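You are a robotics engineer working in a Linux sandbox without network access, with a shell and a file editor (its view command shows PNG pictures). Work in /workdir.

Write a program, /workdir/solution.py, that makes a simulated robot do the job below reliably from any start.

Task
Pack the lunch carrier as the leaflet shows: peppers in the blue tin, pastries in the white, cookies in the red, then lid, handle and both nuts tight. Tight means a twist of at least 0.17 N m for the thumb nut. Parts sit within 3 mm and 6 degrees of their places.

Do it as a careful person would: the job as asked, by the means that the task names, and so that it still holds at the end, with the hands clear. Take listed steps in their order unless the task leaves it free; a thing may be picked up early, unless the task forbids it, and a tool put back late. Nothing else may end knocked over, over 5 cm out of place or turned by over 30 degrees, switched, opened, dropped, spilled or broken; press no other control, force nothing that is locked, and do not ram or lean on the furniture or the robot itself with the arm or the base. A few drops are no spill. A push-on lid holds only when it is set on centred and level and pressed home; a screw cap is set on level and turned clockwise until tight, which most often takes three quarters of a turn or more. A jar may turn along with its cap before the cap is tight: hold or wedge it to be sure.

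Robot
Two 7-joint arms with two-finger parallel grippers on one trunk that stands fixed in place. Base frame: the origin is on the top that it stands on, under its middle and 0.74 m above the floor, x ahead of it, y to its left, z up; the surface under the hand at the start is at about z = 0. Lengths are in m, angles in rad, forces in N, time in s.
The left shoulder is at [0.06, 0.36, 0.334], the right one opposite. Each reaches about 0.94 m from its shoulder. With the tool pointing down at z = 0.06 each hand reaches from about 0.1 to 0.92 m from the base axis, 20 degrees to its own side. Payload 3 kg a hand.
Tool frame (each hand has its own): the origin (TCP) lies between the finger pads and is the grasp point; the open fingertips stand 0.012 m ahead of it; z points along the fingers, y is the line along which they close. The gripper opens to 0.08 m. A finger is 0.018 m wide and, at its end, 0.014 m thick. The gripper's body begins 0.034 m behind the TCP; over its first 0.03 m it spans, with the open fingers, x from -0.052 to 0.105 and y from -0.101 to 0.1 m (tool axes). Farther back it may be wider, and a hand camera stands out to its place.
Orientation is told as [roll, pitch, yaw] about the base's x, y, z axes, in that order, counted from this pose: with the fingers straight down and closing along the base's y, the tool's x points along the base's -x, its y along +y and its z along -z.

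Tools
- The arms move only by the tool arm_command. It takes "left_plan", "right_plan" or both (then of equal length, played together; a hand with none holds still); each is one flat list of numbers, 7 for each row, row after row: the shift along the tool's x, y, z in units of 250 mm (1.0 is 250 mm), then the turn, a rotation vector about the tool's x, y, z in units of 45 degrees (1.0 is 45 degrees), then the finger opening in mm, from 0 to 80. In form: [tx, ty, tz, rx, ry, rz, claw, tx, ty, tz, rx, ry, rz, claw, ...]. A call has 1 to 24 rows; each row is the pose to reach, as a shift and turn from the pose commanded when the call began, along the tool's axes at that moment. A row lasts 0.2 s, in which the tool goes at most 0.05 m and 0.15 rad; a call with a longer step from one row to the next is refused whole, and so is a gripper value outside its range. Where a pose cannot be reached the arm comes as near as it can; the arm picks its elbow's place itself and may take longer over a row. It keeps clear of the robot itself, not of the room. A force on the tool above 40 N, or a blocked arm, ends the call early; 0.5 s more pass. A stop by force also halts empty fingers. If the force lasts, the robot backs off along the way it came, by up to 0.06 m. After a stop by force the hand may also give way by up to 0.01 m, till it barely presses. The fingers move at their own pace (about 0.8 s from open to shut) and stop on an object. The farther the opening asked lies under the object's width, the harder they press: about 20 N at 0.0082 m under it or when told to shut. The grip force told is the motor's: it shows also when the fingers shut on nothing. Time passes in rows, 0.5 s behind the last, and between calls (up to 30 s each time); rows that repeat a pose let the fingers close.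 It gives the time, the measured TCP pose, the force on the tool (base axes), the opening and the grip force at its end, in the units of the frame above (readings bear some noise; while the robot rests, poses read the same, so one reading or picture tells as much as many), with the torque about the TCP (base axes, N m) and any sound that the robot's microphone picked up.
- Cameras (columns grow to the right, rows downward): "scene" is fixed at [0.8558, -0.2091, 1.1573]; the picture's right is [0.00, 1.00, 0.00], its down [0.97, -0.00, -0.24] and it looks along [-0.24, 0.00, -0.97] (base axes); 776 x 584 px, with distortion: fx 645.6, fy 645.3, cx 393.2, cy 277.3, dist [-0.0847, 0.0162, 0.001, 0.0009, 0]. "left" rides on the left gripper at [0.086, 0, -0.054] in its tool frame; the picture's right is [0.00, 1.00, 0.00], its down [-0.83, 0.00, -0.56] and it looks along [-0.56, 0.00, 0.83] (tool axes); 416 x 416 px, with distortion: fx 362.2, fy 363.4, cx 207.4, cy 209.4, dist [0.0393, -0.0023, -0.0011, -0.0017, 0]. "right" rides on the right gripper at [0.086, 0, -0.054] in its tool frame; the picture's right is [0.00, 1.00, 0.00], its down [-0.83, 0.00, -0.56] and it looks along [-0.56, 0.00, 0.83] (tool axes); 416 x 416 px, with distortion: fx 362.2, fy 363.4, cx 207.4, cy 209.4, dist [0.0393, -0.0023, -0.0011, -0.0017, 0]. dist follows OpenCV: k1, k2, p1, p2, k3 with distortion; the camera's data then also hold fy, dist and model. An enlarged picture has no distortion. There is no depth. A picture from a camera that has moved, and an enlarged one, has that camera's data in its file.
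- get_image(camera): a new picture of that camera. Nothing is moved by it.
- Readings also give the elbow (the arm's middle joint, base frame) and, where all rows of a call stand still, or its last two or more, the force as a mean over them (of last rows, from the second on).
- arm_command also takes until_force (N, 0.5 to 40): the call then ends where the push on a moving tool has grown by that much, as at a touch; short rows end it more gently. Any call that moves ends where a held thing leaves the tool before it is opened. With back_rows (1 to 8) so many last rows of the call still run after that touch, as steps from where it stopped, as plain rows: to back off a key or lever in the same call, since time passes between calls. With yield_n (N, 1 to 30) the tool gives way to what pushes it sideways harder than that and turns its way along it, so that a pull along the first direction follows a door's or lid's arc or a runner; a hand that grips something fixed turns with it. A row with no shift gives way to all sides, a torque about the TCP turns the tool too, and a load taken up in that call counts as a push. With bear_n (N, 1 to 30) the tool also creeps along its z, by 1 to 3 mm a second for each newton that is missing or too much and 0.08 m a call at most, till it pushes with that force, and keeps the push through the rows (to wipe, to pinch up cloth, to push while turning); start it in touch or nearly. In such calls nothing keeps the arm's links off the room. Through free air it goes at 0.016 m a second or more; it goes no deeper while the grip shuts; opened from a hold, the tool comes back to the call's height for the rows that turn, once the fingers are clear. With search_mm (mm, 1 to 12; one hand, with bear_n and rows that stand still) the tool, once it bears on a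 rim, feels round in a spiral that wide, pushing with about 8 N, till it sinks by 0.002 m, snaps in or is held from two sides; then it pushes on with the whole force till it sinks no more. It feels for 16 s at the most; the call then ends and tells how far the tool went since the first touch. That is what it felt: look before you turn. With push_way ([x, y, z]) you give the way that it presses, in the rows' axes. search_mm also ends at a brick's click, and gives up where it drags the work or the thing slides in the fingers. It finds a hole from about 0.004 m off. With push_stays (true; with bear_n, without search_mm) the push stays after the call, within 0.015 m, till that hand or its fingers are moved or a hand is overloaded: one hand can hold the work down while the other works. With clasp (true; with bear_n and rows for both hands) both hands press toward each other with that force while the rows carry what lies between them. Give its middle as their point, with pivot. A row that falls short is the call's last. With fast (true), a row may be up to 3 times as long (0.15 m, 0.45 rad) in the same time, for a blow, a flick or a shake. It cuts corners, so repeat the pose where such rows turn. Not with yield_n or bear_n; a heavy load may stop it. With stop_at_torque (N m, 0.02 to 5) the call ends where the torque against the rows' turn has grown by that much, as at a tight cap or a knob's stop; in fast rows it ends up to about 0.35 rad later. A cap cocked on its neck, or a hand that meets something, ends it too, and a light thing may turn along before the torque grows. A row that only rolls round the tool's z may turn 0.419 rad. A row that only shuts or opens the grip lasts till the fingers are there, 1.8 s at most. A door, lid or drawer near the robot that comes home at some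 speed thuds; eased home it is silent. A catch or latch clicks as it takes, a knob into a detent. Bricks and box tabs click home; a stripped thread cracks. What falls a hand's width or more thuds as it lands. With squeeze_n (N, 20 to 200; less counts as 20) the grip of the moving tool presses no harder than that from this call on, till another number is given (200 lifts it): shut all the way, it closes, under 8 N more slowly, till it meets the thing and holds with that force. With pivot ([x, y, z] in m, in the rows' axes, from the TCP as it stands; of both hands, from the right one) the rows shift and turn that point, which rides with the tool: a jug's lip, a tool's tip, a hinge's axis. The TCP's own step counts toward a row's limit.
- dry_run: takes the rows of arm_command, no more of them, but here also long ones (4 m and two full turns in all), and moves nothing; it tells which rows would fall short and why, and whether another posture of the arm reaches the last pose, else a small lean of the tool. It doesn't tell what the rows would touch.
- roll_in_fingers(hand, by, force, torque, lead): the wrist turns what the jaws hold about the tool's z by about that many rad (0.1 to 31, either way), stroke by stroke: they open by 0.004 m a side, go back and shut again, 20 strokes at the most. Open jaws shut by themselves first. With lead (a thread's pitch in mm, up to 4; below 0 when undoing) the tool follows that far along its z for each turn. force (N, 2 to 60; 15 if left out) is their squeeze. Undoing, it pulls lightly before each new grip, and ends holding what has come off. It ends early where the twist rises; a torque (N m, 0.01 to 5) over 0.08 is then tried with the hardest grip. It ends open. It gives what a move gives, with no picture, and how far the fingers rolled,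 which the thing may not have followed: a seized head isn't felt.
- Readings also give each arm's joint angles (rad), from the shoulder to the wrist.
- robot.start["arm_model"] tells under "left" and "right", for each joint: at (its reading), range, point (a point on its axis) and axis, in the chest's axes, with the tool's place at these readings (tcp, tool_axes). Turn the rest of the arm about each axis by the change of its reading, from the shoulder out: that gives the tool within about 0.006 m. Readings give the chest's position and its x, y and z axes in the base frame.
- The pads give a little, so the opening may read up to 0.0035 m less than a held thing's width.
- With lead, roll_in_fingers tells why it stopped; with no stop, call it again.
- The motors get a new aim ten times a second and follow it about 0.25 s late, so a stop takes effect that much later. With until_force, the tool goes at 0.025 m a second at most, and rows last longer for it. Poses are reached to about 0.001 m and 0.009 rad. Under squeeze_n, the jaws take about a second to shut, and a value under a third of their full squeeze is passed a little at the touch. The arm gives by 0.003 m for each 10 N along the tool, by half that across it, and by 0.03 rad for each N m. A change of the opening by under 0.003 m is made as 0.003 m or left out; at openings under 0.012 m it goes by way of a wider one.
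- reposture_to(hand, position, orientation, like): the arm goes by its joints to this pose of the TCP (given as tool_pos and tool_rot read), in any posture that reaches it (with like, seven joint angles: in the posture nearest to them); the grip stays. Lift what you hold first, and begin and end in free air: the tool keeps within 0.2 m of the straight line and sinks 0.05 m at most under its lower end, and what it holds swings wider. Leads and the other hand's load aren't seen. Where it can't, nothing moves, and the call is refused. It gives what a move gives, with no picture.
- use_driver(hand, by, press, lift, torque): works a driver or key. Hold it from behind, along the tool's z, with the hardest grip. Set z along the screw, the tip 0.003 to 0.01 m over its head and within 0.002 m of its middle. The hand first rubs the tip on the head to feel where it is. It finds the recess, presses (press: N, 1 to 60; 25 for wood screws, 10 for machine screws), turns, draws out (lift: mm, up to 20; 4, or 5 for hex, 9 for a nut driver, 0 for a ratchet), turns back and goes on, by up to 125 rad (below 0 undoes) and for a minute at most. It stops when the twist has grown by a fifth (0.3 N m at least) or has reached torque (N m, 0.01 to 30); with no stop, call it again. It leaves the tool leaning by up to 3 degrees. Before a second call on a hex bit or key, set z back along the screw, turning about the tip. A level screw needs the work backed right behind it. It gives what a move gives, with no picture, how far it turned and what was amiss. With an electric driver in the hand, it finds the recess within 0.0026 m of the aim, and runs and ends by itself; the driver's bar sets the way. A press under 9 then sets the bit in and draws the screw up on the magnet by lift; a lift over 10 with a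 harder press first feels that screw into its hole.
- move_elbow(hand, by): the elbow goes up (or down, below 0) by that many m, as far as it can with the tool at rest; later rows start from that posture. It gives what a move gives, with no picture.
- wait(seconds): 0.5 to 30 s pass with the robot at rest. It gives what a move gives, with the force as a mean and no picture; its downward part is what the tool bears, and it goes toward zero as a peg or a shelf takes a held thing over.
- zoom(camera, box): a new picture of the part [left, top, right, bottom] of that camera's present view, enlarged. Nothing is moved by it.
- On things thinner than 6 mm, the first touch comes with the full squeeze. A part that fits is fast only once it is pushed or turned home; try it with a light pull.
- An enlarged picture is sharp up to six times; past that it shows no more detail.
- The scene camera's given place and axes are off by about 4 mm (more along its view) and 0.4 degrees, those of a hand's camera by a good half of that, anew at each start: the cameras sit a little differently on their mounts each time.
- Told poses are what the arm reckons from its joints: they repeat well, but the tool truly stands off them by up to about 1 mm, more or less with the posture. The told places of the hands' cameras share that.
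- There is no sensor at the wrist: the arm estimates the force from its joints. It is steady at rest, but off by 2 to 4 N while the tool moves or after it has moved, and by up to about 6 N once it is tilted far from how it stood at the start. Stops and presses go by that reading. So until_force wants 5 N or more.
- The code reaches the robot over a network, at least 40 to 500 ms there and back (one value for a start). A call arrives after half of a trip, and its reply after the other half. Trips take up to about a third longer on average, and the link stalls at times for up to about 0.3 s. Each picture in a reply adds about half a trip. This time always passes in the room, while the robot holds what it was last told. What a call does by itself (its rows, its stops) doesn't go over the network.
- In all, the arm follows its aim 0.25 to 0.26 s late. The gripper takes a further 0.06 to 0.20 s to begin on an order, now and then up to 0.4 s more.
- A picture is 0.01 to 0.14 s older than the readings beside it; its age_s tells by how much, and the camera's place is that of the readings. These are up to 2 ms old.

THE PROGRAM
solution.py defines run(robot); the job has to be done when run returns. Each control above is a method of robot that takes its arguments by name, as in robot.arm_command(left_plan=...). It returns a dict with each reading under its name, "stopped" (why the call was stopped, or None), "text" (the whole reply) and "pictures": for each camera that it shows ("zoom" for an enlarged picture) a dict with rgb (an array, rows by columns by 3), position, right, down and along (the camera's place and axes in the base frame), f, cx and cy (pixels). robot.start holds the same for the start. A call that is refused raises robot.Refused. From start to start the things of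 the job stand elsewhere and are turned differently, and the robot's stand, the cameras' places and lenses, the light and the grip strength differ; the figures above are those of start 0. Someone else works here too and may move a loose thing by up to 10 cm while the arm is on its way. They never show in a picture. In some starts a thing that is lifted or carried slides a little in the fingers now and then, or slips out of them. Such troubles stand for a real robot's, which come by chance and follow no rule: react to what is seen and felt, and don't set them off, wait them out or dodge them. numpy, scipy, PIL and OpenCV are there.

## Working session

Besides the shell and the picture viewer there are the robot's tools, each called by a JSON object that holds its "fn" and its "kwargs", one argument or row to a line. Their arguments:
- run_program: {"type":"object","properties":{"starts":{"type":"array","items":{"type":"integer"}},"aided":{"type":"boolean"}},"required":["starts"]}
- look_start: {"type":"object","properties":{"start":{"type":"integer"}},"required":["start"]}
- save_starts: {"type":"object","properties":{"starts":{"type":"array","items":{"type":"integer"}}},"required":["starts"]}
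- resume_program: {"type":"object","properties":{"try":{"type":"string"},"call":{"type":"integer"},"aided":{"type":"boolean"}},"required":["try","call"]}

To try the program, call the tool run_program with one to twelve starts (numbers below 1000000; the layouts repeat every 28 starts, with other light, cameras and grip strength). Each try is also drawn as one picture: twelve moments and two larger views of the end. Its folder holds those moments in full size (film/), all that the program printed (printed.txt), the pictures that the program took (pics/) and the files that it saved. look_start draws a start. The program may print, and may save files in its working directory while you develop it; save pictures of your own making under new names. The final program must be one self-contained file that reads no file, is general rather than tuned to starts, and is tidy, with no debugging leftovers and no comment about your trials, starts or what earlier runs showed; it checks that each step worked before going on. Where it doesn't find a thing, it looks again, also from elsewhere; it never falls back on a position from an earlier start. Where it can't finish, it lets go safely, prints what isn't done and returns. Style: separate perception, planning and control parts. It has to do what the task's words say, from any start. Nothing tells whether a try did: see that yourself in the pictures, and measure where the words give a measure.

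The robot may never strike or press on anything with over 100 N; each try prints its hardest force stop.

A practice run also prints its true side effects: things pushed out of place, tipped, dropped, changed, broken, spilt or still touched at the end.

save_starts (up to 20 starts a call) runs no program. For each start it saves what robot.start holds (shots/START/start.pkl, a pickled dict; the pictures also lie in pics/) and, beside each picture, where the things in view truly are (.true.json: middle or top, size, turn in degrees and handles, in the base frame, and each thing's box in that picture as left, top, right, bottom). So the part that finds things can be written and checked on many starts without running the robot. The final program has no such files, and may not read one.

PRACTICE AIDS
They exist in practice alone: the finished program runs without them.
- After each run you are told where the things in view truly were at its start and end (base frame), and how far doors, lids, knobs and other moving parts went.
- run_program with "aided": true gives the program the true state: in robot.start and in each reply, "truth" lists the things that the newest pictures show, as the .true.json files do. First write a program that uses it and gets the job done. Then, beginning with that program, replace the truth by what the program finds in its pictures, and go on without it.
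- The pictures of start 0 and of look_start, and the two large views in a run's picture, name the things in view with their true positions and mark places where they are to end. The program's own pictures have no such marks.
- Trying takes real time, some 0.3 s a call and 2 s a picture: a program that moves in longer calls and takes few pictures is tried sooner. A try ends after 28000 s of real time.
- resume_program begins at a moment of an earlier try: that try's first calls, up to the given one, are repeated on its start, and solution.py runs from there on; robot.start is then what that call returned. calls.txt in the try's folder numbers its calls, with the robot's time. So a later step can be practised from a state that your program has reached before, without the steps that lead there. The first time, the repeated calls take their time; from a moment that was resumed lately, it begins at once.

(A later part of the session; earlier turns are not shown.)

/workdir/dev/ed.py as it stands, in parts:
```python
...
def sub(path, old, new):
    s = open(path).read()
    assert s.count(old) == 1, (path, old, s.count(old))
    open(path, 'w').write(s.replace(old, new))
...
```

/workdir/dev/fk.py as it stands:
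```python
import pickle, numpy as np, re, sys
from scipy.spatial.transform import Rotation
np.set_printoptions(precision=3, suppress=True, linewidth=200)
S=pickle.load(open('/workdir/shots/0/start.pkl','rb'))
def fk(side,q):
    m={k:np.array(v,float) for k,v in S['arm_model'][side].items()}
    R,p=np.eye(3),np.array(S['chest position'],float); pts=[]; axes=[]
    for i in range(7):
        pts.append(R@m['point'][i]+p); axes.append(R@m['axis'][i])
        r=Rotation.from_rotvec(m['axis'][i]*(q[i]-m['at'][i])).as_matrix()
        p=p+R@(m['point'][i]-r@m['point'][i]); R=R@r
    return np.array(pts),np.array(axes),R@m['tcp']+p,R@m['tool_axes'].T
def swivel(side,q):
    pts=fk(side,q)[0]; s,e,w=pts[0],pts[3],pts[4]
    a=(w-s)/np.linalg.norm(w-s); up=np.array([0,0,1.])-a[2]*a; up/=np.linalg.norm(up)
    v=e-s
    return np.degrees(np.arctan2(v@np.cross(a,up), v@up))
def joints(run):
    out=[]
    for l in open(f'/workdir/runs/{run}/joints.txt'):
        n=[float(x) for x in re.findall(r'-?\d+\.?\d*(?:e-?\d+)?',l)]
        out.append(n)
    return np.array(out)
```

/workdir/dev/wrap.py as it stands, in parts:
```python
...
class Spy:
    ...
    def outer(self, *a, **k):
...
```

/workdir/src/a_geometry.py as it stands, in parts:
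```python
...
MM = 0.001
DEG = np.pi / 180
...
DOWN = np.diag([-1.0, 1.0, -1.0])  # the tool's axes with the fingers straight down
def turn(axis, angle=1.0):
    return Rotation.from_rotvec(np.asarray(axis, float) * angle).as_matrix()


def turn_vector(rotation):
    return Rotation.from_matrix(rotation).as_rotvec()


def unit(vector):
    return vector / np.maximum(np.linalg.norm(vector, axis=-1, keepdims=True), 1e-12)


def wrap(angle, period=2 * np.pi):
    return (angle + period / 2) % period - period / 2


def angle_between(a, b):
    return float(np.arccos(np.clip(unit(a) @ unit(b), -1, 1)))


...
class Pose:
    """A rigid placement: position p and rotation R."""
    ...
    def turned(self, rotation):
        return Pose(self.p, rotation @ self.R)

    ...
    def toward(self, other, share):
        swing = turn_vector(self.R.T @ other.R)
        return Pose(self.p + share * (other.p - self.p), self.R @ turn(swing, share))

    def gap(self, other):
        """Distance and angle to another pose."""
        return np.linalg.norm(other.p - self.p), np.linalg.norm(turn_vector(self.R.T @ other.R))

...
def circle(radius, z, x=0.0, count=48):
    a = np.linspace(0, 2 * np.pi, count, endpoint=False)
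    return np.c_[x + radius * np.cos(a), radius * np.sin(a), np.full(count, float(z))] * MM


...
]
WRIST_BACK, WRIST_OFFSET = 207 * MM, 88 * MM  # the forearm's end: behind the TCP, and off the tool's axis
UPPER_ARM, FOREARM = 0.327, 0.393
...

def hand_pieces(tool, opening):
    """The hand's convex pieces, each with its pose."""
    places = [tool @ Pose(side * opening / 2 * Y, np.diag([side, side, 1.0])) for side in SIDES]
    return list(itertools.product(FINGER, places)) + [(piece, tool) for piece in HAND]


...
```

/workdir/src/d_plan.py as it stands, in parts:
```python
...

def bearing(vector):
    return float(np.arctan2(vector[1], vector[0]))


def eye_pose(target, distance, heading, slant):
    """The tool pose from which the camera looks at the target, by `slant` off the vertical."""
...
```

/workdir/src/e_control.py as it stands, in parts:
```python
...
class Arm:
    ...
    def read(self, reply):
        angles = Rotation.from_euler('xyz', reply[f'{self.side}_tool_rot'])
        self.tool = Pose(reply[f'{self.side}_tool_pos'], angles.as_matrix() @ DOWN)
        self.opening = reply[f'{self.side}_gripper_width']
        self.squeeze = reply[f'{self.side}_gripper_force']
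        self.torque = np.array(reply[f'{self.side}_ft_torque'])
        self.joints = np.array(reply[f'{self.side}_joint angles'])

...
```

View /workdir/v/swivel.png

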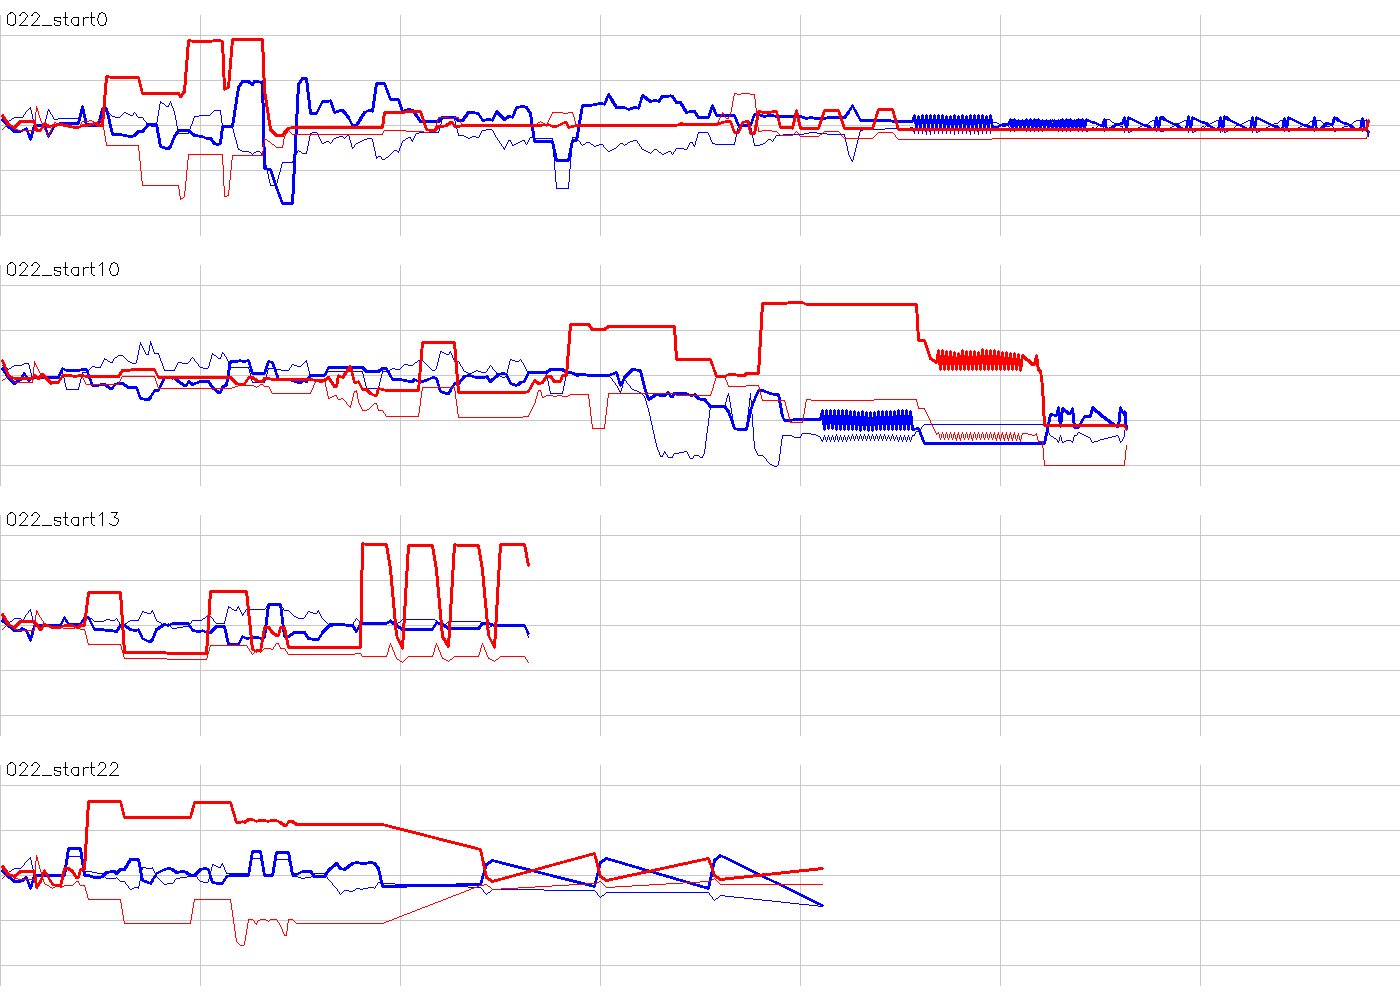

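```bash
cd /workdir; ls runs/022_start0 | grep -v "^fit\|^state"; ls shots | wc -l; cat dev/truth.py; python3 - <<'EOF'
import json,glob,numpy as np
for s in range(28):
    T=json.load(open(glob.glob(f'/workdir/shots/{s}/pics/*scene.true.json')[0]))
    T=T if isinstance(T,list) else T.get('things',T)
    if s==0: print(T[0], [t['name'] for t in T])
    out=[]
    for t in T:
        c=np.array(t.get('centre') or t.get('top'))
        for side,sh in (('L',(0.06,0.36)),('R',(0.06,-0.36))):
            d=np.hypot(*(c[:2]-sh))
            if d<0.32: out.append(f"{side} {t['name'][:12]} d={d*1000:.0f} ({c[0]*1000:.0f},{c[1]*1000:.0f}) yaw {t.get('yaw')} tilt {t.get('tilt')}")
    print(s,' | '.join(o for o in out if 'leaflet' not in o))
EOF
```

```text
calls.txt
film
film.png
joints.txt
log.txt
pics
printed.txt
solution.py
truth.txt
28
import sys, re
d, pat = sys.argv[1], sys.argv[2]
lo, hi = (int(a) for a in (sys.argv[3:] + ['0', '99999'][len(sys.argv) - 3:]))
last = {}
for l in open(d + '/truth.txt'):
    n, cam, rest = l.split(' ', 2)
    if not lo <= int(n) <= hi: continue
    for t in eval(rest):
        if re.search(pat, t[0]):
            key = repr(t)
            if key not in last: print(n, cam, *t[:5], t[5] or ''); last[key] = 1
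{'name': 'carrier frame', 'centre': [0.47, -0.183, 0.082], 'size': [0.16, 0.114, 0.165], 'yaw': 16.0, 'tilt': 0, 'foot_top_z': [0.0, 0.165], 'box': [399, 199, 439, 269]} ['carrier frame', 'blue food tin', 'white food tin', 'red food tin', 'stuffed pepper', 'stuffed pepper', 'stuffed pepper', 'stuffed pepper', 'coiled pastry', 'coiled pastry', 'syrup cookie', 'syrup cookie', 'syrup cookie', 'syrup cookie', 'carrier lid', 'carrier handle']
0 
1 
2 R red food tin d=292 (341,-441) yaw 43.0 tilt 6
3 
4 
5 
6 R red food tin d=236 (294,-333) yaw 95.0 tilt 0
7 
8 
9 R red food tin d=287 (344,-321) yaw 0.0 tilt 6
10 
11 R red food tin d=269 (323,-305) yaw -97.0 tilt 1
12 
13 R red food tin d=261 (319,-393) yaw 155.0 tilt 5
14 R red food tin d=225 (281,-318) yaw -28.0 tilt 0
15 R red food tin d=310 (365,-413) yaw -97.0 tilt 9
16 R red food tin d=253 (312,-380) yaw -80.0 tilt 5
17 R red food tin d=288 (348,-366) yaw -34.0 tilt 6
18 
19 
20 
21 R red food tin d=298 (356,-393) yaw 161.0 tilt 7
22 R red food tin d=217 (276,-382) yaw 14.0 tilt 0
23 
24 
25 R red food tin d=301 (361,-362) yaw -85.0 tilt 8
26 
27 R red food tin d=254 (309,-409) yaw 170.0 tilt 5
```

```bash
cd /workdir; cat > /tmp/emu.py <<'EOF'
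import sys; sys.path.insert(0,'/workdir/dev')
from fk import *
exec(open('/workdir/src/a_geometry.py').read())
RANGE=np.array(S['arm_model']['left']['range'])
def heading_of(tool): return Pose(R=tool.R @ DOWN).yaw
def sweep(start, goal, swing, count):
    unswung = goal.turned(turn(Z, -swing))
    return [start.toward(unswung, share).turned(turn(Z, swing * share)) for share in np.linspace(0, 1, count + 1)]
def tool(side,q):
    _,_,p,R=fk(side,q); return Pose(p,R)
def emulate(side,q,poses,k=0.0,home=None,W=np.ones(7)):
    q=q.copy()
    for pose in poses:
        for it in range(2):
            pts,ax,p,R=fk(side,q)
            J=np.vstack([np.cross(ax,p-pts).T,ax.T])
            e=np.r_[pose.p-p,turn_vector(pose.R@R.T)]
            Jp=(J*W).T@np.linalg.inv((J*W)@J.T+1e-5*np.eye(6))
            dq=Jp@e
            if it==0 and k: dq+=(np.eye(7)-Jp@J)@(k*(home-q))
            q=np.clip(q+dq,RANGE[:,0],RANGE[:,1])
    return q
cases=[]
for run in ['022_start0','022_start10','022_start13','022_start22']:
    J=joints(run)
    for a,b in zip(J,J[1:]):
        for side,sl,sg in (('left',slice(1,8),1),('right',slice(8,15),-1)):
            A,B=tool(side,a[sl]),tool(side,b[sl])
            if A.gap(B)[0]>0.1 or A.gap(B)[1]>0.5:
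                cases.append((run,int(b[0]),side,a[sl],b[sl],A,B))
print(len(cases))
if __name__=='__main__':
  for run,n,side,a,b,A,B in cases:
    if abs(swivel(side,b)-swivel(side,a))>22:
        d=wrap(heading_of(B)-heading_of(A))
        best=None
        for sw in (d,d-2*np.pi*np.sign(d)):
            if abs(sw)>5.8: continue
            cnt=int(max(A.gap(B)[0]/0.045,abs(sw)/0.135))+1
            q=emulate(side,a,sweep(A,B,sw,cnt)[1:])
            err=np.abs(q-b).max()
            if best is None or err<best[0]: best=(err,q,sw)
        print(run[4:],n,side[0],A.p.round(2),'->',B.p.round(2),f'sw{best[2]/DEG:.0f}',f'swivel {swivel(side,a):.0f} -> {swivel(side,b):.0f} emu {swivel(side,best[1]):.0f}',a.round(1),b.round(1))
EOF
timeout 500 python3 /tmp/emu.py | sed 's/  */ /g'
```

```text
629
start0 53 r [ 0.46 -0.13 0.22] -> [ 0.34 -0.41 0.36] sw45 swivel -1 -> 48 emu 47 [ 0.4 -0.1 0.1 2.5 -0. 0.7 0.3] [ 0.2 -1.2 -0.6 2.8 -0.2 1.2 -1.1]
start0 56 l [0.34 0.04 0.36] -> [ 0.56 -0.06 0.09] sw-60 swivel 16 -> -9 emu -10 [ 0.4 -0.7 0.4 2.7 0.6 0.7 -0.6] [ 0.5 0.7 0.2 1.7 -0.5 0.9 -1. ]
start0 94 r [ 0.59 -0.08 0.19] -> [ 0.34 -0.41 0.36] sw86 swivel 33 -> 84 emu 94 [ 2.7 -0.7 -2.1 1.9 -0.6 1. 1.3] [ 0.7 -1.5 -0.9 2.8 -0.6 1.4 -0.6]
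start0 112 r [ 0.34 -0.41 0.36] -> [ 0.63 -0.1 0.19] sw17 swivel 84 -> 35 emu 36 [ 0.7 -1.5 -0.9 2.8 -0.6 1.4 -0.6] [ 2.7 -0.7 -2.1 1.8 -0.7 1.1 -0.5]
start0 116 r [ 0.59 -0.04 0.19] -> [ 0.34 -0.41 0.36] sw83 swivel 38 -> 85 emu 97 [ 2.7 -0.8 -2. 1.8 -0.7 1.1 1.3] [ 0.7 -1.5 -0.9 2.8 -0.6 1.4 -0.6]
start0 119 l [0.48 0.5 0.35] -> [ 0.64 -0.06 0.08] sw86 swivel -1 -> 37 emu -4 [-0.3 -0.3 -0.1 2.4 -0. 1.1 -0.3] [ 1.1 1.2 -0.7 1.1 0.3 1.3 2.1]
start0 132 l [ 0.64 -0.07 0.22] -> [0.4 0.15 0.46] sw-86 swivel 43 -> -43 emu -42 [ 1.2 1.1 -0.9 1. 0.3 1.5 2. ] [ 1.8 -0.7 -1. 2. -0.3 1.8 1. ]
start0 132 r [ 0.34 -0.41 0.36] -> [ 0.31 -0.42 0.48] sw-60 swivel 85 -> 35 emu 39 [ 0.7 -1.5 -0.9 2.8 -0.6 1.4 -0.6] [ 0.4 -0.9 -0.4 2.3 -0.3 1.9 0.2]
start0 135 r [ 0.31 -0.42 0.48] -> [ 0.52 -0.28 0.43] sw-0 swivel 35 -> -4 emu -4 [ 0.4 -0.9 -0.4 2.3 -0.3 1.9 0.2] [ 0.6 0.1 -0.5 1.6 0.1 2. 0.1]
start0 149 l [0.48 0.5 0.36] -> [ 0.64 -0.07 0.08] sw86 swivel -78 -> 40 emu -45 [ 1.2 -1.2 -1.1 2.3 -1. 1.7 0.5] [ 1.1 1.2 -0.8 1.1 0.4 1.3 2.1]
start0 155 l [ 0.64 -0.07 0.06] -> [ 0.65 -0.03 0.07] sw-27 swivel 46 -> 12 emu 9 [ 1.2 1.3 -0.8 1. 0.5 1.4 2.1] [ 0.5 1. -0.2 1.3 1.2 1.4 0.8]
start0 188 l [0.54 0.3 0.04] -> [0.56 0.19 0.06] sw-30 swivel 14 -> 42 emu 39 [ 0.3 0.6 -0.4 2.2 1.3 1.2 0.4] [ 1.5 0.9 -1. 2.3 0.4 0.4 1.4]
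start0 267 l [ 0.44 -0.18 0.21] -> [0.34 0.04 0.36] sw-1 swivel 12 -> -17 emu -17 [ 1.2 0.6 -0.4 1.5 0.2 1.3 -0.2] [ 1.2 -0.7 -0.4 2.7 -0.3 0.6 -0. ]
start0 291 l [0.34 0.04 0.36] -> [ 0.48 -0.05 0.07] sw-60 swivel -16 -> 20 emu 24 [ 1.2 -0.7 -0.4 2.7 -0.2 0.6 -0.1] [ 1.4 0.6 -0.6 2. 0.4 0.6 -1.6]
start10 115 l [ 0.48 -0.03 0.21] -> [0.34 0.15 0.36] sw1 swivel -10 -> 14 emu 15 [ 0.3 0.3 0.5 2. -0.2 1.1 -0.1] [ 0.4 -0.9 0.2 2.9 0.5 0.8 -0.8]
start10 211 r [ 0.6 -0.31 0.36] -> [ 0.34 -0.31 0.36] sw-60 swivel -15 -> 33 emu 36 [ 1.1 0.3 -1.2 1.8 0.6 1.5 -2.4] [ 0.4 -1.2 -0.4 2.9 -0. 1.1 -0.9]
start10 229 r [ 0.34 -0.31 0.36] -> [ 0.6 -0.31 0.36] sw60 swivel 33 -> -17 emu -24 [ 0.4 -1.2 -0.4 2.9 -0. 1.1 -0.9] [ 1.1 0.3 -1.2 1.8 0.6 1.6 -2.4]
start10 285 r [ 0.47 -0.08 0.22] -> [ 0.34 -0.31 0.36] sw-30 swivel -1 -> 51 emu 51 [ 1.2 0. -0.6 2.4 0. 0.8 -1. ] [ 0.6 -1.3 -0.6 2.9 -0.3 1.1 -0.6]
start10 338 r [ 0.34 -0.31 0.36] -> [ 0.48 -0.5 0.35] sw-60 swivel 49 -> 15 emu 16 [ 0.6 -1.3 -0.5 2.9 -0.2 1.1 -0.7] [ 0.3 -0.4 -0.6 2.4 -0.2 1.1 -0.1]
start10 381 r [ 0.47 -0.15 0.22] -> [ 0.34 -0.31 0.36] sw150 swivel 2 -> 72 emu 75 [ 0.8 -0.1 -0.3 2.5 -0.1 0.7 2.1] [ 0.8 -1.5 -0.7 2.9 -0.6 1.2 -0.4]
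start10 391 l [0.64 0.39 0.04] -> [0.49 0.03 0.19] sw-160 swivel -19 -> -42 emu -39 [ 2.5 -0.7 -2.6 2. -0.6 0.6 1.9] [ 2.5 -0.7 -1.8 2.2 -0.9 1. 0. ]
start10 459 r [ 0.34 -0.31 0.36] -> [ 0.48 -0.5 0.35] sw-60 swivel 70 -> 34 emu 34 [ 0.8 -1.4 -0.7 2.9 -0.5 1.2 -0.4] [ 0.8 -0.6 -1. 2.3 -0.5 1.2 0.1]
start10 522 r [ 0.47 -0.14 0.22] -> [ 0.34 -0.31 0.36] sw25 swivel -12 -> -51 emu -24 [ 2.4 0.2 -1.9 2.5 0.3 0.7 -0.3] [ 2.4 1.3 -2.6 2.8 0.9 1.6 -1.7]
start10 525 l [0.6 0.15 0.36] -> [ 0.47 -0.01 0.21] sw30 swivel -68 -> -39 emu -39 [ 2.2 -1.1 -1.4 1.8 -0.6 1.4 -1.3] [ 2.6 -0.7 -1.8 2.1 -0.8 1. -0.3]
start13 44 r [ 0.55 -0.23 0.22] -> [ 0.4 -0.41 0.36] sw41 swivel -0 -> 32 emu 31 [ 0.4 0. -0.1 2.3 0. 0.8 -0.1] [ 0.3 -0.9 -0.6 2.7 -0. 1. -1.2]
start13 62 r [ 0.4 -0.41 0.36] -> [ 0.67 -0.41 0.36] sw60 swivel 32 -> -27 emu -31 [ 0.3 -0.9 -0.6 2.7 -0. 1. -1.2] [ 0.5 0.5 -1. 1.5 0.7 1.8 -2.5]
start13 105 r [ 0.67 -0.41 0.36] -> [ 0.41 -0.41 0.36] sw-60 swivel -28 -> 34 emu 36 [ 0.5 0.6 -1. 1.5 0.7 1.8 -2.6] [ 0.3 -0.9 -0.6 2.7 -0. 1. -1.2]
start13 126 r [ 0.41 -0.41 0.36] -> [ 0.56 -0.63 0.12] sw55 swivel 34 -> -25 emu -25 [ 0.3 -0.9 -0.6 2.7 -0. 1. -1.2] [ 0.4 0.6 -0.8 2.1 0.7 0.7 -2.9]
start13 132 r [ 0.56 -0.62 0.07] -> [ 0.55 -0.23 0.22] sw84 swivel -26 -> -2 emu -3 [ 0.3 0.7 -0.8 2.1 0.8 0.7 -3. ] [ 0.9 0.1 -0.7 2.3 0.1 0.8 -3.3]
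start13 134 l [0.67 0.05 0.36] -> [0.4 0.05 0.36] sw60 swivel -13 -> 21 emu 21 [ 0. 0.5 0.5 1.4 0.2 1.4 -1.7] [ 0.1 -0.6 0.6 2.6 0.7 0.7 -0.8]
start13 142 l [0.4 0.05 0.36] -> [0.67 0.05 0.36] sw-60 swivel 21 -> -12 emu -13 [ 0.1 -0.6 0.6 2.6 0.7 0.7 -0.8] [ 0. 0.5 0.4 1.4 0.3 1.4 -1.7]
start13 181 r [ 0.67 -0.41 0.36] -> [ 0.26 -0.44 0.25] sw-77 swivel -22 -> 81 emu 31 [ 0.5 0.5 -0.8 1.5 0.6 1.7 -2.5] [ 0.6 -1.6 -0.9 3. -0.9 1.8 -0.3]
start13 195 r [ 0.26 -0.43 0.25] -> [ 0.31 -0.42 0.48] sw-30 swivel 80 -> 55 emu 61 [ 0.6 -1.6 -0.9 3. -0.9 1.7 0. ] [ 0.8 -1. -0.5 2.3 -0.4 2. 0.4]
start13 198 r [ 0.31 -0.42 0.48] -> [ 0.52 -0.28 0.43] sw-0 swivel 55 -> -11 emu -13 [ 0.8 -1. -0.5 2.3 -0.4 2. 0.4] [ 1. 0.2 -1. 1.6 0.2 2. 0. ]
start13 204 r [ 0.54 -0.52 0.43] -> [ 0.26 -0.45 0.25] sw43 swivel -24 -> 79 emu 67 [ 0.6 0.4 -1.1 1.5 0.1 2. -0.5] [ 0.5 -1.6 -0.9 3. -0.9 1.7 -0.3]
start13 218 r [ 0.26 -0.43 0.25] -> [ 0.31 -0.42 0.48] sw-29 swivel 79 -> 54 emu 60 [ 0.6 -1.6 -0.9 3. -0.9 1.7 0. ] [ 0.8 -1. -0.5 2.3 -0.4 2. 0.4]
start13 221 r [ 0.31 -0.42 0.48] -> [ 0.52 -0.28 0.43] sw0 swivel 54 -> -11 emu -13 [ 0.8 -1. -0.5 2.3 -0.4 2. 0.4] [ 1. 0.2 -1. 1.6 0.2 2. 0. ]
start13 227 r [ 0.54 -0.52 0.43] -> [ 0.26 -0.44 0.25] sw43 swivel -22 -> 81 emu 66 [ 0.6 0.4 -1.1 1.5 0.1 2. -0.5] [ 0.5 -1.6 -0.9 3. -0.9 1.7 -0.3]
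start13 241 r [ 0.26 -0.43 0.25] -> [ 0.31 -0.42 0.49] sw-29 swivel 80 -> 55 emu 60 [ 0.6 -1.6 -0.9 3. -0.9 1.7 -0. ] [ 0.8 -1. -0.5 2.3 -0.4 2. 0.4]
start13 244 r [ 0.31 -0.42 0.49] -> [ 0.52 -0.28 0.43] sw-0 swivel 55 -> -10 emu -12 [ 0.8 -1. -0.5 2.3 -0.4 2. 0.4] [ 1. 0.2 -1. 1.6 0.2 2. 0. ]
start13 250 r [ 0.54 -0.52 0.43] -> [ 0.26 -0.45 0.25] sw43 swivel -23 -> 80 emu 66 [ 0.6 0.4 -1.1 1.5 0.1 2. -0.5] [ 0.5 -1.6 -0.9 3. -0.9 1.7 -0.3]
start22 34 l [0.55 0.02 0.36] -> [0.29 0.02 0.36] sw61 swivel -1 -> 27 emu 25 [ 0.4 0.1 0.1 1.9 0.5 1.2 -1.8] [ 0.4 -0.8 0.5 2.7 0.7 0.7 -0.5]
start22 42 l [0.29 0.02 0.36] -> [0.55 0.03 0.36] sw-60 swivel 27 -> -1 emu -1 [ 0.4 -0.8 0.5 2.7 0.7 0.7 -0.5] [ 0.4 0.1 0.1 1.8 0.5 1.2 -1.8]
start22 44 r [ 0.43 -0.25 0.22] -> [ 0.29 -0.43 0.36] sw45 swivel 6 -> 74 emu 74 [ 0.6 -0.3 -0.3 2.7 -0.1 0.7 0.1] [ 0.3 -1.5 -0.7 2.9 -0.3 1.4 -1. ]
start22 126 l [0.55 0.02 0.36] -> [0.29 0.03 0.36] sw60 swivel -0 -> 24 emu 23 [ 0.4 0.1 0.1 1.8 0.5 1.2 -1.8] [ 0.5 -0.8 0.5 2.7 0.6 0.7 -0.5]
start22 132 l [0.29 0.03 0.36] -> [0.55 0.03 0.36] sw-60 swivel 23 -> -0 emu 0 [ 0.5 -0.8 0.5 2.7 0.6 0.7 -0.5] [ 0.5 0.1 0. 1.8 0.5 1.2 -1.8]
start22 138 l [0.55 0.02 0.36] -> [0.29 0.03 0.36] sw60 swivel -0 -> 22 emu 22 [ 0.5 0.1 0. 1.8 0.5 1.2 -1.8] [ 0.5 -0.8 0.5 2.8 0.6 0.7 -0.5]
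start22 146 l [0.29 0.02 0.36] -> [0.55 0.03 0.36] sw-60 swivel 22 -> 0 emu 0 [ 0.5 -0.8 0.5 2.8 0.6 0.7 -0.5] [ 0.5 0.1 -0. 1.9 0.5 1.2 -1.8]
start22 240 r [ 0.55 -0.43 0.36] -> [ 0.31 -0.42 0.48] sw-120 swivel 50 -> 25 emu 25 [ 1.5 -0.8 -1.4 2. -0.4 1.5 -1.9] [ 0.3 -0.9 -0.3 2.3 -0.2 1.8 0.1]
start22 243 r [ 0.31 -0.42 0.48] -> [ 0.52 -0.28 0.43] sw-0 swivel 25 -> -2 emu -2 [ 0.3 -0.9 -0.3 2.3 -0.2 1.8 0.1] [ 0.4 0.1 -0.3 1.6 0.1 2. 0.1]
start22 297 l [0.56 0.03 0.36] -> [0.4 0.15 0.46] sw0 swivel 14 -> -11 emu -11 [ 0.8 0.6 -0.4 1.2 0.5 2. 0.4] [ 1. -0.3 -0.4 2. 0. 1.7 0.6]
start22 297 r [ 0.54 -0.52 0.43] -> [ 0.31 -0.42 0.49] sw-0 swivel -7 -> 21 emu 20 [ 0.1 0.2 -0.4 1.5 -0.1 2. -0.3] [ 0.2 -0.8 -0.2 2.3 -0.2 1.8 0. ]
start22 300 l [0.4 0.15 0.46] -> [0.56 0.25 0.36] sw0 swivel -11 -> 13 emu 14 [ 1. -0.3 -0.4 2. 0. 1.7 0.6] [ 0.7 0.3 -0.7 1.6 0.2 1.9 0. ]
start22 300 r [ 0.31 -0.42 0.49] -> [ 0.52 -0.28 0.43] sw0 swivel 21 -> -1 emu -2 [ 0.2 -0.8 -0.2 2.3 -0.2 1.8 0. ] [ 0.3 0.1 -0.2 1.7 0.1 2. 0.1]
start22 354 l [0.56 0.03 0.36] -> [0.4 0.15 0.46] sw-0 swivel 17 -> -13 emu -14 [ 0.8 0.6 -0.5 1.2 0.5 2. 0.4] [ 1.1 -0.4 -0.5 2. 0. 1.7 0.6]
start22 354 r [ 0.54 -0.52 0.43] -> [ 0.31 -0.42 0.49] sw-0 swivel -5 -> 17 emu 16 [ 0.1 0.2 -0.4 1.5 -0.1 2. -0.3] [ 0.1 -0.8 -0.2 2.3 -0.1 1.8 -0. ]
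start22 357 l [0.4 0.15 0.46] -> [0.56 0.25 0.36] sw-0 swivel -13 -> 14 emu 16 [ 1.1 -0.4 -0.5 2. 0. 1.7 0.6] [ 0.8 0.3 -0.7 1.6 0.3 1.9 0. ]
start22 411 l [0.56 0.03 0.36] -> [0.48 0.5 0.35] sw0 swivel 20 -> -30 emu -30 [ 0.9 0.6 -0.6 1.2 0.5 2. 0.3] [ 0.7 -0.6 -0.9 2.3 -0.5 1.2 0.1]
```

```bash
cd /workdir; grep -h ROLL runs/022_start*/log.txt | sed 's/.*chest axes//'; grep -h " rol " runs/022_start*/log.txt | sed 's/  */ /g'; grep -A22 EXPERIMENT runs/022_start0/log.txt | grep " arm " | sed "s/.* h-\?[0-9]/h/; s/F\[.*\]//" | tr '\n' ';'; echo; awk '/tighten/,/EXPERIMENT/' runs/022_start0/log.txt | grep " arm \|twist" | sed "s/.*left_plan': //; s/} l .*\] h/ h/; s/F\[.*\]//; s/stops so far.*//; s/, 'squeeze_n': 200/s/; s/  */ /g" | tr '\n' ';' | cut -c1-5000
```

```text
: [[1.0, 0.0, 0.0], [0.0, 1.0, 0.0], [0.0, 0.0, 1.0]] | stops so far: 1 | fingers rolled: 1.204 | strokes: 2 None
: [[1.0, 0.0, 0.0], [0.0, 1.0, 0.0], [0.0, 0.0, 1.0]] | fingers rolled: 0.384 | strokes: 2 | stopped: the twist at the wrist rose to the torque asked for the twist at the wrist rose to the torque asked for
[ 682 1208.6] rol {'hand': 'left', 'by': 1.2, 'force': 60, 'torque': 0.2, 'lead': 1.0} l [ 539.8 -163.1 167.2] h-142.7 F[ 0.7 -1.3 1.7] Tz0.22 w35.7/0.1 stops so far: 1 fingers rolled: 1.204 strokes: 2
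[ 561 1149.2] rol {'hand': 'left', 'by': 1.2, 'force': 60, 'torque': 0.2, 'lead': 1.0} l [477.6 -4.6 167.1] h-59.1 F[ 0.3 1.2 -1.7] Tz-0.1 w37.7/0.1 the twist at the wrist rose to the torque asked for fingers rolled: 0.384 strokes: 2 stopped: the twist at the wrist rose to the torque asked for
h64.8  Tz0.04 w37.3/0.0  stops so far: 1;h65.0  Tz0.28 w37.3/0.0  stops so far: 1;h09.8  Tz0.36 w22.8/19.7  stops so far: 1;h18.4  Tz0.44 w23.9/20.3  stops so far: 1;h27.6  Tz0.41 w24.4/20.0  stops so far: 1;h36.9  Tz0.33 w24.2/19.6  stops so far: 1;h46.0  Tz0.14 w23.4/19.7  stops so far: 1;h54.3  Tz0.42 w22.8/20.4  stops so far: 1;h63.4  Tz0.32 w23.9/20.5  stops so far: 1;h72.6  Tz0.38 w24.4/19.9  stops so far: 1;h78.1  Tz0.07 w24.1/20.3  stops so far: 1;h69.1  Tz-0.05 w23.4/19.9  stops so far: 1;h60.6  Tz0.44 w22.9/19.9  stops so far: 1;h51.7  Tz0.43 w23.9/19.7  stops so far: 1;h42.5  Tz0.27 w24.3/20.2  stops so far: 1;h42.0  Tz0.2 w30.2/0.1  stops so far: 1;h09.7  Tz0.3 w22.8/20.3  stops so far: 1;
8s h-109.8 Tz0.25 w22.7/20.4 ;5 h140.2 Tz0.28 w22.7/19.7 ;8s h-109.8 Tz0.19 w24.3/19.5 ;5 h140.3 Tz0.1 w22.7/20.5 ;[ 542 1025.3] twist ;8s h-109.9 Tz0.14 w24.3/20.2 ;1 h-119.0 Tz0.15 w23.8/20.0 ;1 h-128.1 Tz0.11 w22.8/20.4 ;1 h-136.5 Tz0.27 w22.7/20.0 ;1 h-145.6 Tz0.16 w22.7/19.2 ;1 h-154.6 Tz0.28 w22.7/19.4 ;1 h-163.4 Tz0.32 w22.7/19.9 ;1 h-172.5 Tz0.47 w22.8/19.8 ;1 h-173.0 Tz0.13 w30.8/0.1 ;[ 551 1035.6] twist -> 0.34 cpu 0.1;6s h-110.3 Tz0.09 w24.1/20.0 ;5 h139.8 Tz0.1 w23.3/19.9 ;1 h140.1 Tz0.05 w31.1/0.0 ;2 h140.0 Tz0.11 w31.1/0.1 ;8 h-164.9 Tz0.35 w37.1/0.0 ;3, 'until_force': 6.0 h-165.0 Tz0.43 w37.1/0.0 ;6s h-109.8 Tz0.27 w23.1/20.1 ;5 h139.6 Tz-0.03 w24.4/19.9 ;[ 563 1052.5] twist ;8s h-109.7 Tz0.27 w23.0/19.7 ;1 h-118.4 Tz0.3 w24.0/20.1 ;1 h-127.7 Tz0.31 w24.4/20.1 ;1 h-136.7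 Tz0.26 w24.1/20.4 ;1 h-145.8 Tz0.17 w23.2/20.1 ;1 h-154.5 Tz0.41 w23.1/20.3 ;1 h-163.6 Tz0.42 w24.0/20.3 ;1 h-172.8 Tz0.42 w24.4/20.2 ;1 h178.1 Tz0.15 w24.1/20.0 ;1 h168.7 Tz0.05 w23.2/20.4 ;1 h160.6 Tz0.36 w23.1/20.4 ;1 h151.5 Tz0.08 w24.0/20.0 ;1 h142.2 Tz0.18 w24.4/19.7 ;1 h142.2 Tz0.07 w30.2/0.1 ;[ 577 1067.5] twist -> 0.11 cpu 0.1;8s h-110.1 Tz0.18 w23.1/20.0 ;5 h139.7 Tz0.19 w24.4/19.6 ;[ 579 1072.0] twist ;8s h-109.9 Tz0.29 w23.1/20.5 ;1 h-118.5 Tz0.3 w24.0/20.5 ;1 h-127.6 Tz0.29 w24.4/19.6 ;1 h-136.9 Tz0.22 w24.1/20.1 ;1 h-146.0 Tz0.04 w23.2/19.4 ;1 h-154.4 Tz0.25 w23.0/20.0 ;1 h-163.6 Tz0.28 w24.0/20.2 ;1 h-172.8 Tz0.2 w24.4/19.7 ;1 h178.2 Tz0.21 w24.1/20.5 ;1 h168.9 Tz0.1 w23.2/20.0 ;1 h160.6 Tz0.48 w23.1/20.1 ;1 h151.2 Tz0.32 w24.0/19.7 ;1 h142.5 Tz0.39 w24.4/20.6 ;1 h142.0 Tz0.3 w30.2/0.0 ;[ 593 1086.7] twist -> 0.09 cpu 0.1;8s h-109.7 Tz0.43 w23.0/19.8 ;5 h139.7 Tz0.08 w24.4/19.9 ;[ 595 1091.2] twist ;8s h-109.9 Tz0.24 w23.0/20.7 ;1 h-118.6 Tz0.32 w24.0/19.8 ;1 h-127.8 Tz0.33 w24.4/20.4 ;1 h-136.8 Tz0.15 w24.1/20.0 ;1 h-145.8 Tz0.12 w23.2/19.7 ;1 h-154.6 Tz0.36 w23.1/20.1 ;1 h-163.7 Tz0.23 w24.0/20.3 ;1 h-172.8 Tz0.26 w24.4/20.1 ;1 h178.2 Tz0.21 w24.1/20.3 ;1 h169.0 Tz0.1 w23.3/20.2 ;1 h160.5 Tz0.38 w23.0/19.7 ;1 h151.2 Tz0.24 w24.0/19.8 ;1 h142.5 Tz0.24 w24.4/20.6 ;1 h142.0 Tz0.12 w30.2/0.1 ;[ 609 1106.1] twist -> 0.12 cpu 0.1;8s h-110.0 Tz0.15 w23.0/20.2 ;5 h140.0 Tz0.3 w24.4/19.9 ;[ 611 1110.6] twist ;8s h-109.9 Tz0.29 w23.0/20.1 ;1 h-118.5 Tz0.46 w23.9/19.7 ;1 h-127.9 Tz0.37 w24.3/20.4 ;1 h-137.0 Tz0.36 w24.1/19.3 ;1 h-146.1 Tz0.21 w23.3/20.3 ;1 h-154.4 Tz0.47 w23.0/20.3 ;1 h-163.7 Tz0.24 w23.9/19.8 ;1 h-172.7 Tz0.34 w24.4/19.6 ;1 h177.9 Tz0.09 w24.1/20.7 ;1 h168.9 Tz0.21 w23.2/19.8 ;1 h160.6 Tz0.4 w23.0/19.9 ;1 h151.2 Tz0.25 w24.0/20.4 ;1 h142.0 Tz0.15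 w24.4/19.8 ;1 h142.0 Tz0.06 w30.2/0.0 ;[ 625 1125.3] twist -> 0.09 cpu 0.1;8s h-109.7 Tz0.18 w22.9/19.4 ;5 h140.1 Tz0.41 w24.4/19.5 ;[ 627 1129.8] twist ;8s h-109.9 Tz0.32 w23.0/20.0 ;1 h-118.8 Tz0.37 w23.9/20.1 ;1 h-128.0 Tz0.15 w24.4/19.8 ;1 h-136.9 Tz0.02 w24.1/19.8 ;1 h-146.1 Tz-0.07 w23.3/20.5 ;1 h-154.7 Tz0.37 w23.0/20.2 ;1 h-163.8 Tz0.29 w24.0/19.9 ;1 h-173.1 Tz0.27 w24.4/19.7 ;1 h178.1 Tz0.4 w24.1/20.0 ;1 h168.9 Tz0.23 w23.3/20.1 ;1 h160.5 Tz0.41 w23.0/19.6 ;1 h151.2 Tz0.17 w24.0/20.1 ;1 h142.0 Tz0.26 w24.4/20.2 ;1 h142.0 Tz0.3 w30.2/0.1 ;[ 641 1144.1] twist -> -0.04 cpu 0.1;8s h-109.8 Tz0.24 w22.9/19.8 ;5 h139.8 Tz0.27 w24.4/20.1 ;[ 643 1148.6] twist ;8s h-109.9 Tz0.23 w22.9/19.9 ;1 h-118.6 Tz0.35 w23.9/20.1 ;1 h-127.7 Tz0.06 w24.4/20.0 ;1 h-137.1 Tz-0.16 w24.1/19.8 ;1 h-146.0 Tz0.05 w23.3/20.0 ;1 h-154.3 Tz0.45 w22.9/20.0 ;1 h-163.8 Tz0.32 w23.9/19.7 ;1 h-172.6 Tz0.16 w24.3/20.2 ;1 h178.2 Tz0.26 w24.2/20.0 ;1 h168.9 Tz0.14 w23.3/19.9 ;1 h160.6 Tz0.46 w22.9/20.3 ;1 h151.4 Tz0.56 w23.9/19.4 ;1 h150.9 Tz0.37 w30.9/0.0 ;[ 656 1162.4] twist -> 0.19 cpu 0.1;8s h-109.7 Tz0.15 w22.9/19.6 ;5 h139.7 Tz0.18 w24.4/20.0 ;1 h139.8 Tz0.23 w30.2/0.0 ;2 h139.8 Tz0.1 w30.2/0.0 ;
```

```bash
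cd /workdir; python3 dev/truth.py runs/022_start0 "frame|nut" 440 700 | cut -c1-150; python3 dev/truth.py runs/022_start10 "frame|nut" 400 700 | cut -c1-150; grep "fit.*reach_nut" runs/022_start0/log.txt runs/022_start10/log.txt | cut -c1-130; grep -n "tighten\|screw" runs/022_start0/log.txt runs/022_start10/log.txt
```

```text
440 right carrier frame [0.47, -0.183, 0.082] 15.0 0 [0.0, 0.165] 
502 left carrier frame [0.47, -0.182, 0.082] 15.0 0 [0.0, 0.165] 
664 left carrier frame [0.471, -0.181, 0.082] 14.0 0 [0.0, 0.165] 
402 right carrier frame [0.47, -0.08, 0.082] 90.0 0 [0.0, 0.165] 
466 right carrier frame [0.472, -0.076, 0.082] 89.0 0 [0.0, 0.165] 
526 left carrier frame [0.473, -0.076, 0.082] 86.0 0 [0.0, 0.165] 
543 left carrier frame [0.473, -0.075, 0.082] 86.0 0 [0.0, 0.165] 
runs/022_start0/log.txt:[ 455  816.8]  fit087 reach_nut | nut p=[ 538.66 -163.31  158.42] yaw=15.9 tilt=0.0 q=0.80 d=[-0.16  0.63 
runs/022_start0/log.txt:[ 503  927.5]  fit088 reach_nut | nut p=[ 403.24 -200.11  157.51] yaw=15.1 tilt=0.0 q=0.77 d=[-0.62  0.57 
runs/022_start0/log.txt:[ 560 1044.9]  fit089 reach_nut | nut p=[ 538.32 -163.32  151.94] yaw=15.9 tilt=0.0 q=0.81 d=[-0.34 -0.01 
runs/022_start0/log.txt:[ 665 1172.5]  fit090 reach_nut | nut p=[ 539.06 -162.93  152.08] yaw=15.9 tilt=0.0 q=0.81 d=[0.74 0.38 0.
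runs/022_start10/log.txt:[ 409  816.8]  fit085 reach_nut | nut p=[468.99  -9.32 159.36] yaw=88.9 tilt=0.0 q=0.81 d=[0.47 0.19 1.36
runs/022_start10/log.txt:[ 467  957.1]  fit086 reach_nut | nut p=[ 469.07 -145.46  158.44] yaw=90.5 tilt=0.0 q=0.77 d=[0.49 5.95 0
runs/022_start10/log.txt:[ 527 1086.5]  fit087 reach_nut | nut p=[475.51  -6.   152.26] yaw=88.9 tilt=0.0 q=0.76 d=[ 6.52  3.32 -0
runs/022_start10/log.txt:[ 544 1113.2]  fit088 reach_nut | nut p=[477.    -4.77 152.01] yaw=88.9 tilt=0.0 q=0.77 d=[ 1.49  1.23 -0
runs/022_start0/log.txt:646:[ 450  813.0] screw nut 
runs/022_start0/log.txt:694:[ 498  924.6] screw nut 
runs/022_start0/log.txt:734:[ 538 1015.6] tighten left 
runs/022_start0/log.txt:754:[ 555 1042.0] screw nut 
runs/022_start0/log.txt:760:[ 561 1048.2] tighten left 
runs/022_start10/log.txt:580:[ 404  812.1] screw nut 
runs/022_start10/log.txt:634:[ 458  947.3] screw nut 
runs/022_start10/log.txt:684:[ 508 1059.8] tighten right 
runs/022_start10/log.txt:700:[ 521 1081.0] screw nut 
runs/022_start10/log.txt:707:[ 528 1090.4] tighten left 
```

```bash
cd /workdir; cat dev/ed.py; cp -r src /tmp/src_022; cat > /tmp/e1.py <<'EOF'
import sys; sys.path.insert(0,'/workdir/dev')
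from ed import *
s=open(A).read()
i,j=s.index("WRIST_BACK, WRIST_OFFSET ="), s.index("def hand_pieces")
s=s[:i]+"\n\n"+s[j:]
s=s.replace("]\n\n\n\ndef hand_pieces","]\n\n\ndef hand_pieces")
s=s.rstrip('\n')+'''


UPPER_ARM, FOREARM, ELBOW_OFFSET = 316 * MM, 384 * MM, 82.5 * MM  # the elbow stands off the axes of both links
WRIST_BACK, WRIST_OFFSET = 207 * MM, 88 * MM  # the forearm's end: behind the TCP, and off the tool's axis
WRIST_MIDDLE = -45 * DEG  # of the last joint's range
LINK_BALL = np.vstack([circle(55 * np.sin(a), -55 * np.cos(a), count=24) for a in np.linspace(0.1, np.pi / 2, 6)])


def corner(side, other, opposite):
    """A triangle's angle between two of its sides."""
    return np.arccos(np.clip((side ** 2 + other ** 2 - opposite ** 2) / (2 * side * other), -1, 1))


class Posture:
    """An arm with its tool at a pose and its elbow up. The left arm (sign 1) is the mirror image of the right one."""

    def __init__(self, shoulder, sign, tool):
        axis, back = tool.R[:, 2], tool(-Z * WRIST_BACK)
        upper, lower = np.hypot([UPPER_ARM, FOREARM], ELBOW_OFFSET)
        offset = np.zeros(3)
        for share in (1, 1, 0.6, 0.6, 0.6):
            span = back - WRIST_OFFSET * offset - shoulder
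            length, ahead = np.linalg.norm(span), unit(span * (1, 1, 0))
            slope = np.arcsin(span[2] / length)
            rise = slope + corner(length, upper, lower) + np.arctan(ELBOW_OFFSET / UPPER_ARM)
            fall = slope - corner(length, lower, upper) - np.arctan(ELBOW_OFFSET / FOREARM)
            forearm = np.cos(fall) * ahead + np.sin(fall) * Z
            offset = unit(offset + share * (unit(forearm - forearm @ axis * axis) - offset))
        self.shoulder, self.wrist, self.forearm, self.lean = shoulder, shoulder + span, forearm, np.hypot(*axis[:2])
        self.upper_arm = np.cos(rise) * ahead + np.sin(rise) * Z
        self.elbow = shoulder + UPPER_ARM * self.upper_arm + ELBOW_OFFSET * (np.sin(rise) * ahead - np.cos(rise) * Z)
        self.elbow_axis, self.wrist_axis = np.array([-ahead[1], ahead[0], 0]), np.cross(offset, axis)
        roll = sign * np.arctan2(offset @ tool.R[:, 1], -offset @ tool.R[:, 0])
        twist = sign * np.arctan2(offset @ self.elbow_axis * np.linalg.norm(np.cross(forearm, axis)), self.elbow_axis @ self.wrist_axis)
        self.joints = np.array([-sign * bearing(ahead), np.pi / 2 - rise, 0, rise - fall, twist,
                                angle_between(forearm, axis), WRIST_MIDDLE + wrap(roll - WRIST_MIDDLE)])

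    @property
    def skin(self):
        """Points on the underside of the links. The more the hand leans, the lower they may hang."""
        middles = [self.shoulder + np.outer(np.linspace(0.3, 1, 5) * UPPER_ARM, self.upper_arm),
                   self.elbow + np.outer((-55 * MM, 0, 55 * MM), self.elbow_axis),
                   self.wrist - np.outer(np.linspace(0.1, 1, 7) * FOREARM, self.forearm),
                   self.wrist + np.outer((-32 * MM, 32 * MM), self.wrist_axis)]
        return (np.vstack(middles)[:, None] + LINK_BALL).reshape(-1, 3) - Z * 30 * MM * self.lean
'''
s=s.replace('''def angle_between(a, b):''','''def bearing(vector):
    return float(np.arctan2(vector[1], vector[0]))


def angle_between(a, b):''')
open(A,'w').write(s)
sub(D,'''def bearing(vector):
    return float(np.arctan2(vector[1], vector[0]))


''','')
EOF
python3 /tmp/e1.py; cat > /tmp/t.py <<'EOF'
import sys,time; sys.path.insert(0,'/workdir/dev')
from fk import *
exec(open('/workdir/src/a_geometry.py').read())
rng=np.random.default_rng(0)
for side,sg in (('left',1),('right',-1)):
    for k in range(14):
        q=np.array([rng.uniform(-1,1),rng.uniform(-1,1),0,rng.uniform(1,2.9),rng.uniform(-1.5,1.5),rng.uniform(0.2,2),rng.uniform(-3.4,2)])
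        pts,ax,p,R=fk(side,q)
        t=time.time(); P=Posture(pts[0],sg,Pose(p,R)); t=time.time()-t
        print(q.round(2),(P.joints-q).round(2),np.abs(P.elbow-pts[3]).max().round(4),round(t*1e3,2))
EOF
python3 /tmp/t.py
```

```text
A, B, C, D, E, F = [f'/workdir/src/{n}.py' for n in ('a_geometry', 'b_fit', 'c_find', 'd_plan', 'e_control', 'f_job')]
def sub(path, old, new):
    s = open(path).read()
    assert s.count(old) == 1, (path, old, s.count(old))
    open(path, 'w').write(s.replace(old, new))
def between(path, first, last, new):
    s = open(path).read()
    assert s.count(first) == 1, (path, first, s.count(first))
    a = s.index(first); b = s.index(last, a) if last else len(s)
    open(path, 'w').write(s[:a] + new + s[b:])
[ 0.27 -0.46  0.    1.08 -1.45  1.66  1.53] [-0.    0.    0.   -0.    2.1  -0.   -3.06] 0.0001 0.67
[ 0.21  0.46  0.    2.03  1.31  1.67 -3.39] [ 0.    0.    0.    0.   -1.65 -0.    0.49] 0.0001 0.5
[ 0.71 -0.93  0.    2.39 -0.97  1.75 -0.48] [ 0.   -0.    0.    0.    1.23  0.    0.95] 0.0001 0.59
[-0.4  -0.15  0.    1.05 -1.13  1.41  0.09] [-0.   -0.    0.   -0.    0.8  -0.   -0.19] 0.0 0.5
[ 0.23 -0.23  0.    2.89  1.44  1.43  0.11] [ 0.   -0.    0.    0.   -0.63 -0.   -0.23] 0.0001 3.42
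[ 0.38 -0.22  0.    1.26  0.66  1.15 -1.72] [ 0.   -0.    0.   -0.   -0.38 -0.    3.45] 0.0 0.48
[-0.03  0.78  0.    2.77 -0.43  1.23 -1.66] [-0.    0.    0.    0.    0.28  0.    3.32] 0.0002 0.45
[ 0.19 -0.32  0.    1.74  1.17  0.61 -0.03] [ 0.    0.    0.   -0.   -0.33 -0.    0.07] 0.0 0.53
[-0.83  0.67  0.    2.5  -0.78  1.78 -3.08] [ 0.    0.    0.    0.    0.98 -0.   -0.12] 0.0001 0.47
[-0.33 -0.7   0.    1.86  0.89  0.62 -3.12] [-0.    0.    0.   -0.   -0.36  0.   -0.05] 0.0001 3.99
[-0.19 -0.6   0.    1.17  0.24  0.74  0.23] [-0.42  0.01  0.    0.    0.08  0.1  -0.35] 0.0416 0.5
[-0.6   0.88  0.    1.69 -1.18  1.33  1.61] [-0.    0.    0.   -0.    0.67 -0.   -3.21] 0.0001 0.48
[-0.12  0.91  0.    1.95 -0.22  1.32  1.97] [ 0.    0.    0.   -0.    0.17 -0.   -3.95] 0.0001 0.58
[ 0.9  -0.08  0.    2.44 -0.01  1.15  0.84] [ 0.    0.    0.    0.    0.   -0.   -1.69] 0.0 0.46
[-0.17  0.47  0.    2.35  1.3   0.41  0.54] [-0.   -0.    0.   -0.   -0.38 -0.   -1.07] 0.0 0.46
[0.85 0.94 0.   1.03 1.09 1.97 1.77] [ 0.    0.    0.   -0.   -1.69  0.   -3.54] 0.0001 0.54
[-0.7   0.95  0.    2.69  0.97  1.06 -2.15] [-0.   -0.    0.   -0.   -0.42 -0.    4.29] 0.0001 0.45
[0.6  0.85 0.   1.51 0.12 1.   1.63] [ 0.   -0.    0.   -0.   -0.06  0.   -3.25] 0.0 3.21
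[-0.92  0.46  0.    2.17 -1.41  1.49 -3.31] [-0.   -0.    0.    0.    0.97 -0.    0.34] 0.0 0.61
[ 0.52  0.03  0.    2.77 -1.3   1.71 -3.04] [-0.   -0.    0.    0.    1.78 -0.   -0.2 ] 0.0 0.45
[-0.31 -0.14  0.    2.84  0.19  0.67 -2.09] [-0.    0.    0.   -0.   -0.1   0.    4.19] 0.0 0.53
[ 0.78 -0.55  0.    1.24 -0.64  1.26 -0.41] [-0.   -0.    0.   -0.    0.42 -0.    0.82] 0.0001 0.46
[ 0.62  0.12  0.    1.55 -0.26  1.67 -0.02] [-0.   -0.    0.    0.    0.29 -0.    0.03] 0.0 0.45
[ 0.92 -0.26  0.    2.05  0.28  1.73 -2.61] [-0.   -0.    0.    0.   -0.33 -0.   -1.05] 0.0 0.46
[-0.19  0.82  0.    1.08  0.97  0.95  1.08] [ 0.    0.    0.   -0.   -0.36  0.   -2.16] 0.0001 0.55
[-0.98 -0.27  0.    1.15  0.46  0.69  0.39] [ 0.   -0.    0.   -0.   -0.22 -0.   -0.79] 0.0 0.48
[ 0.89 -0.75  0.    2.64 -1.32  0.89 -1.08] [ 0.   -0.    0.    0.    0.23  0.    2.16] 0.0 0.47
[-0.02  0.95  0.    2.47 -0.57  0.69  1.26] [ 0.   -0.    0.   -0.    0.27  0.   -2.52] 0.0 0.47
```

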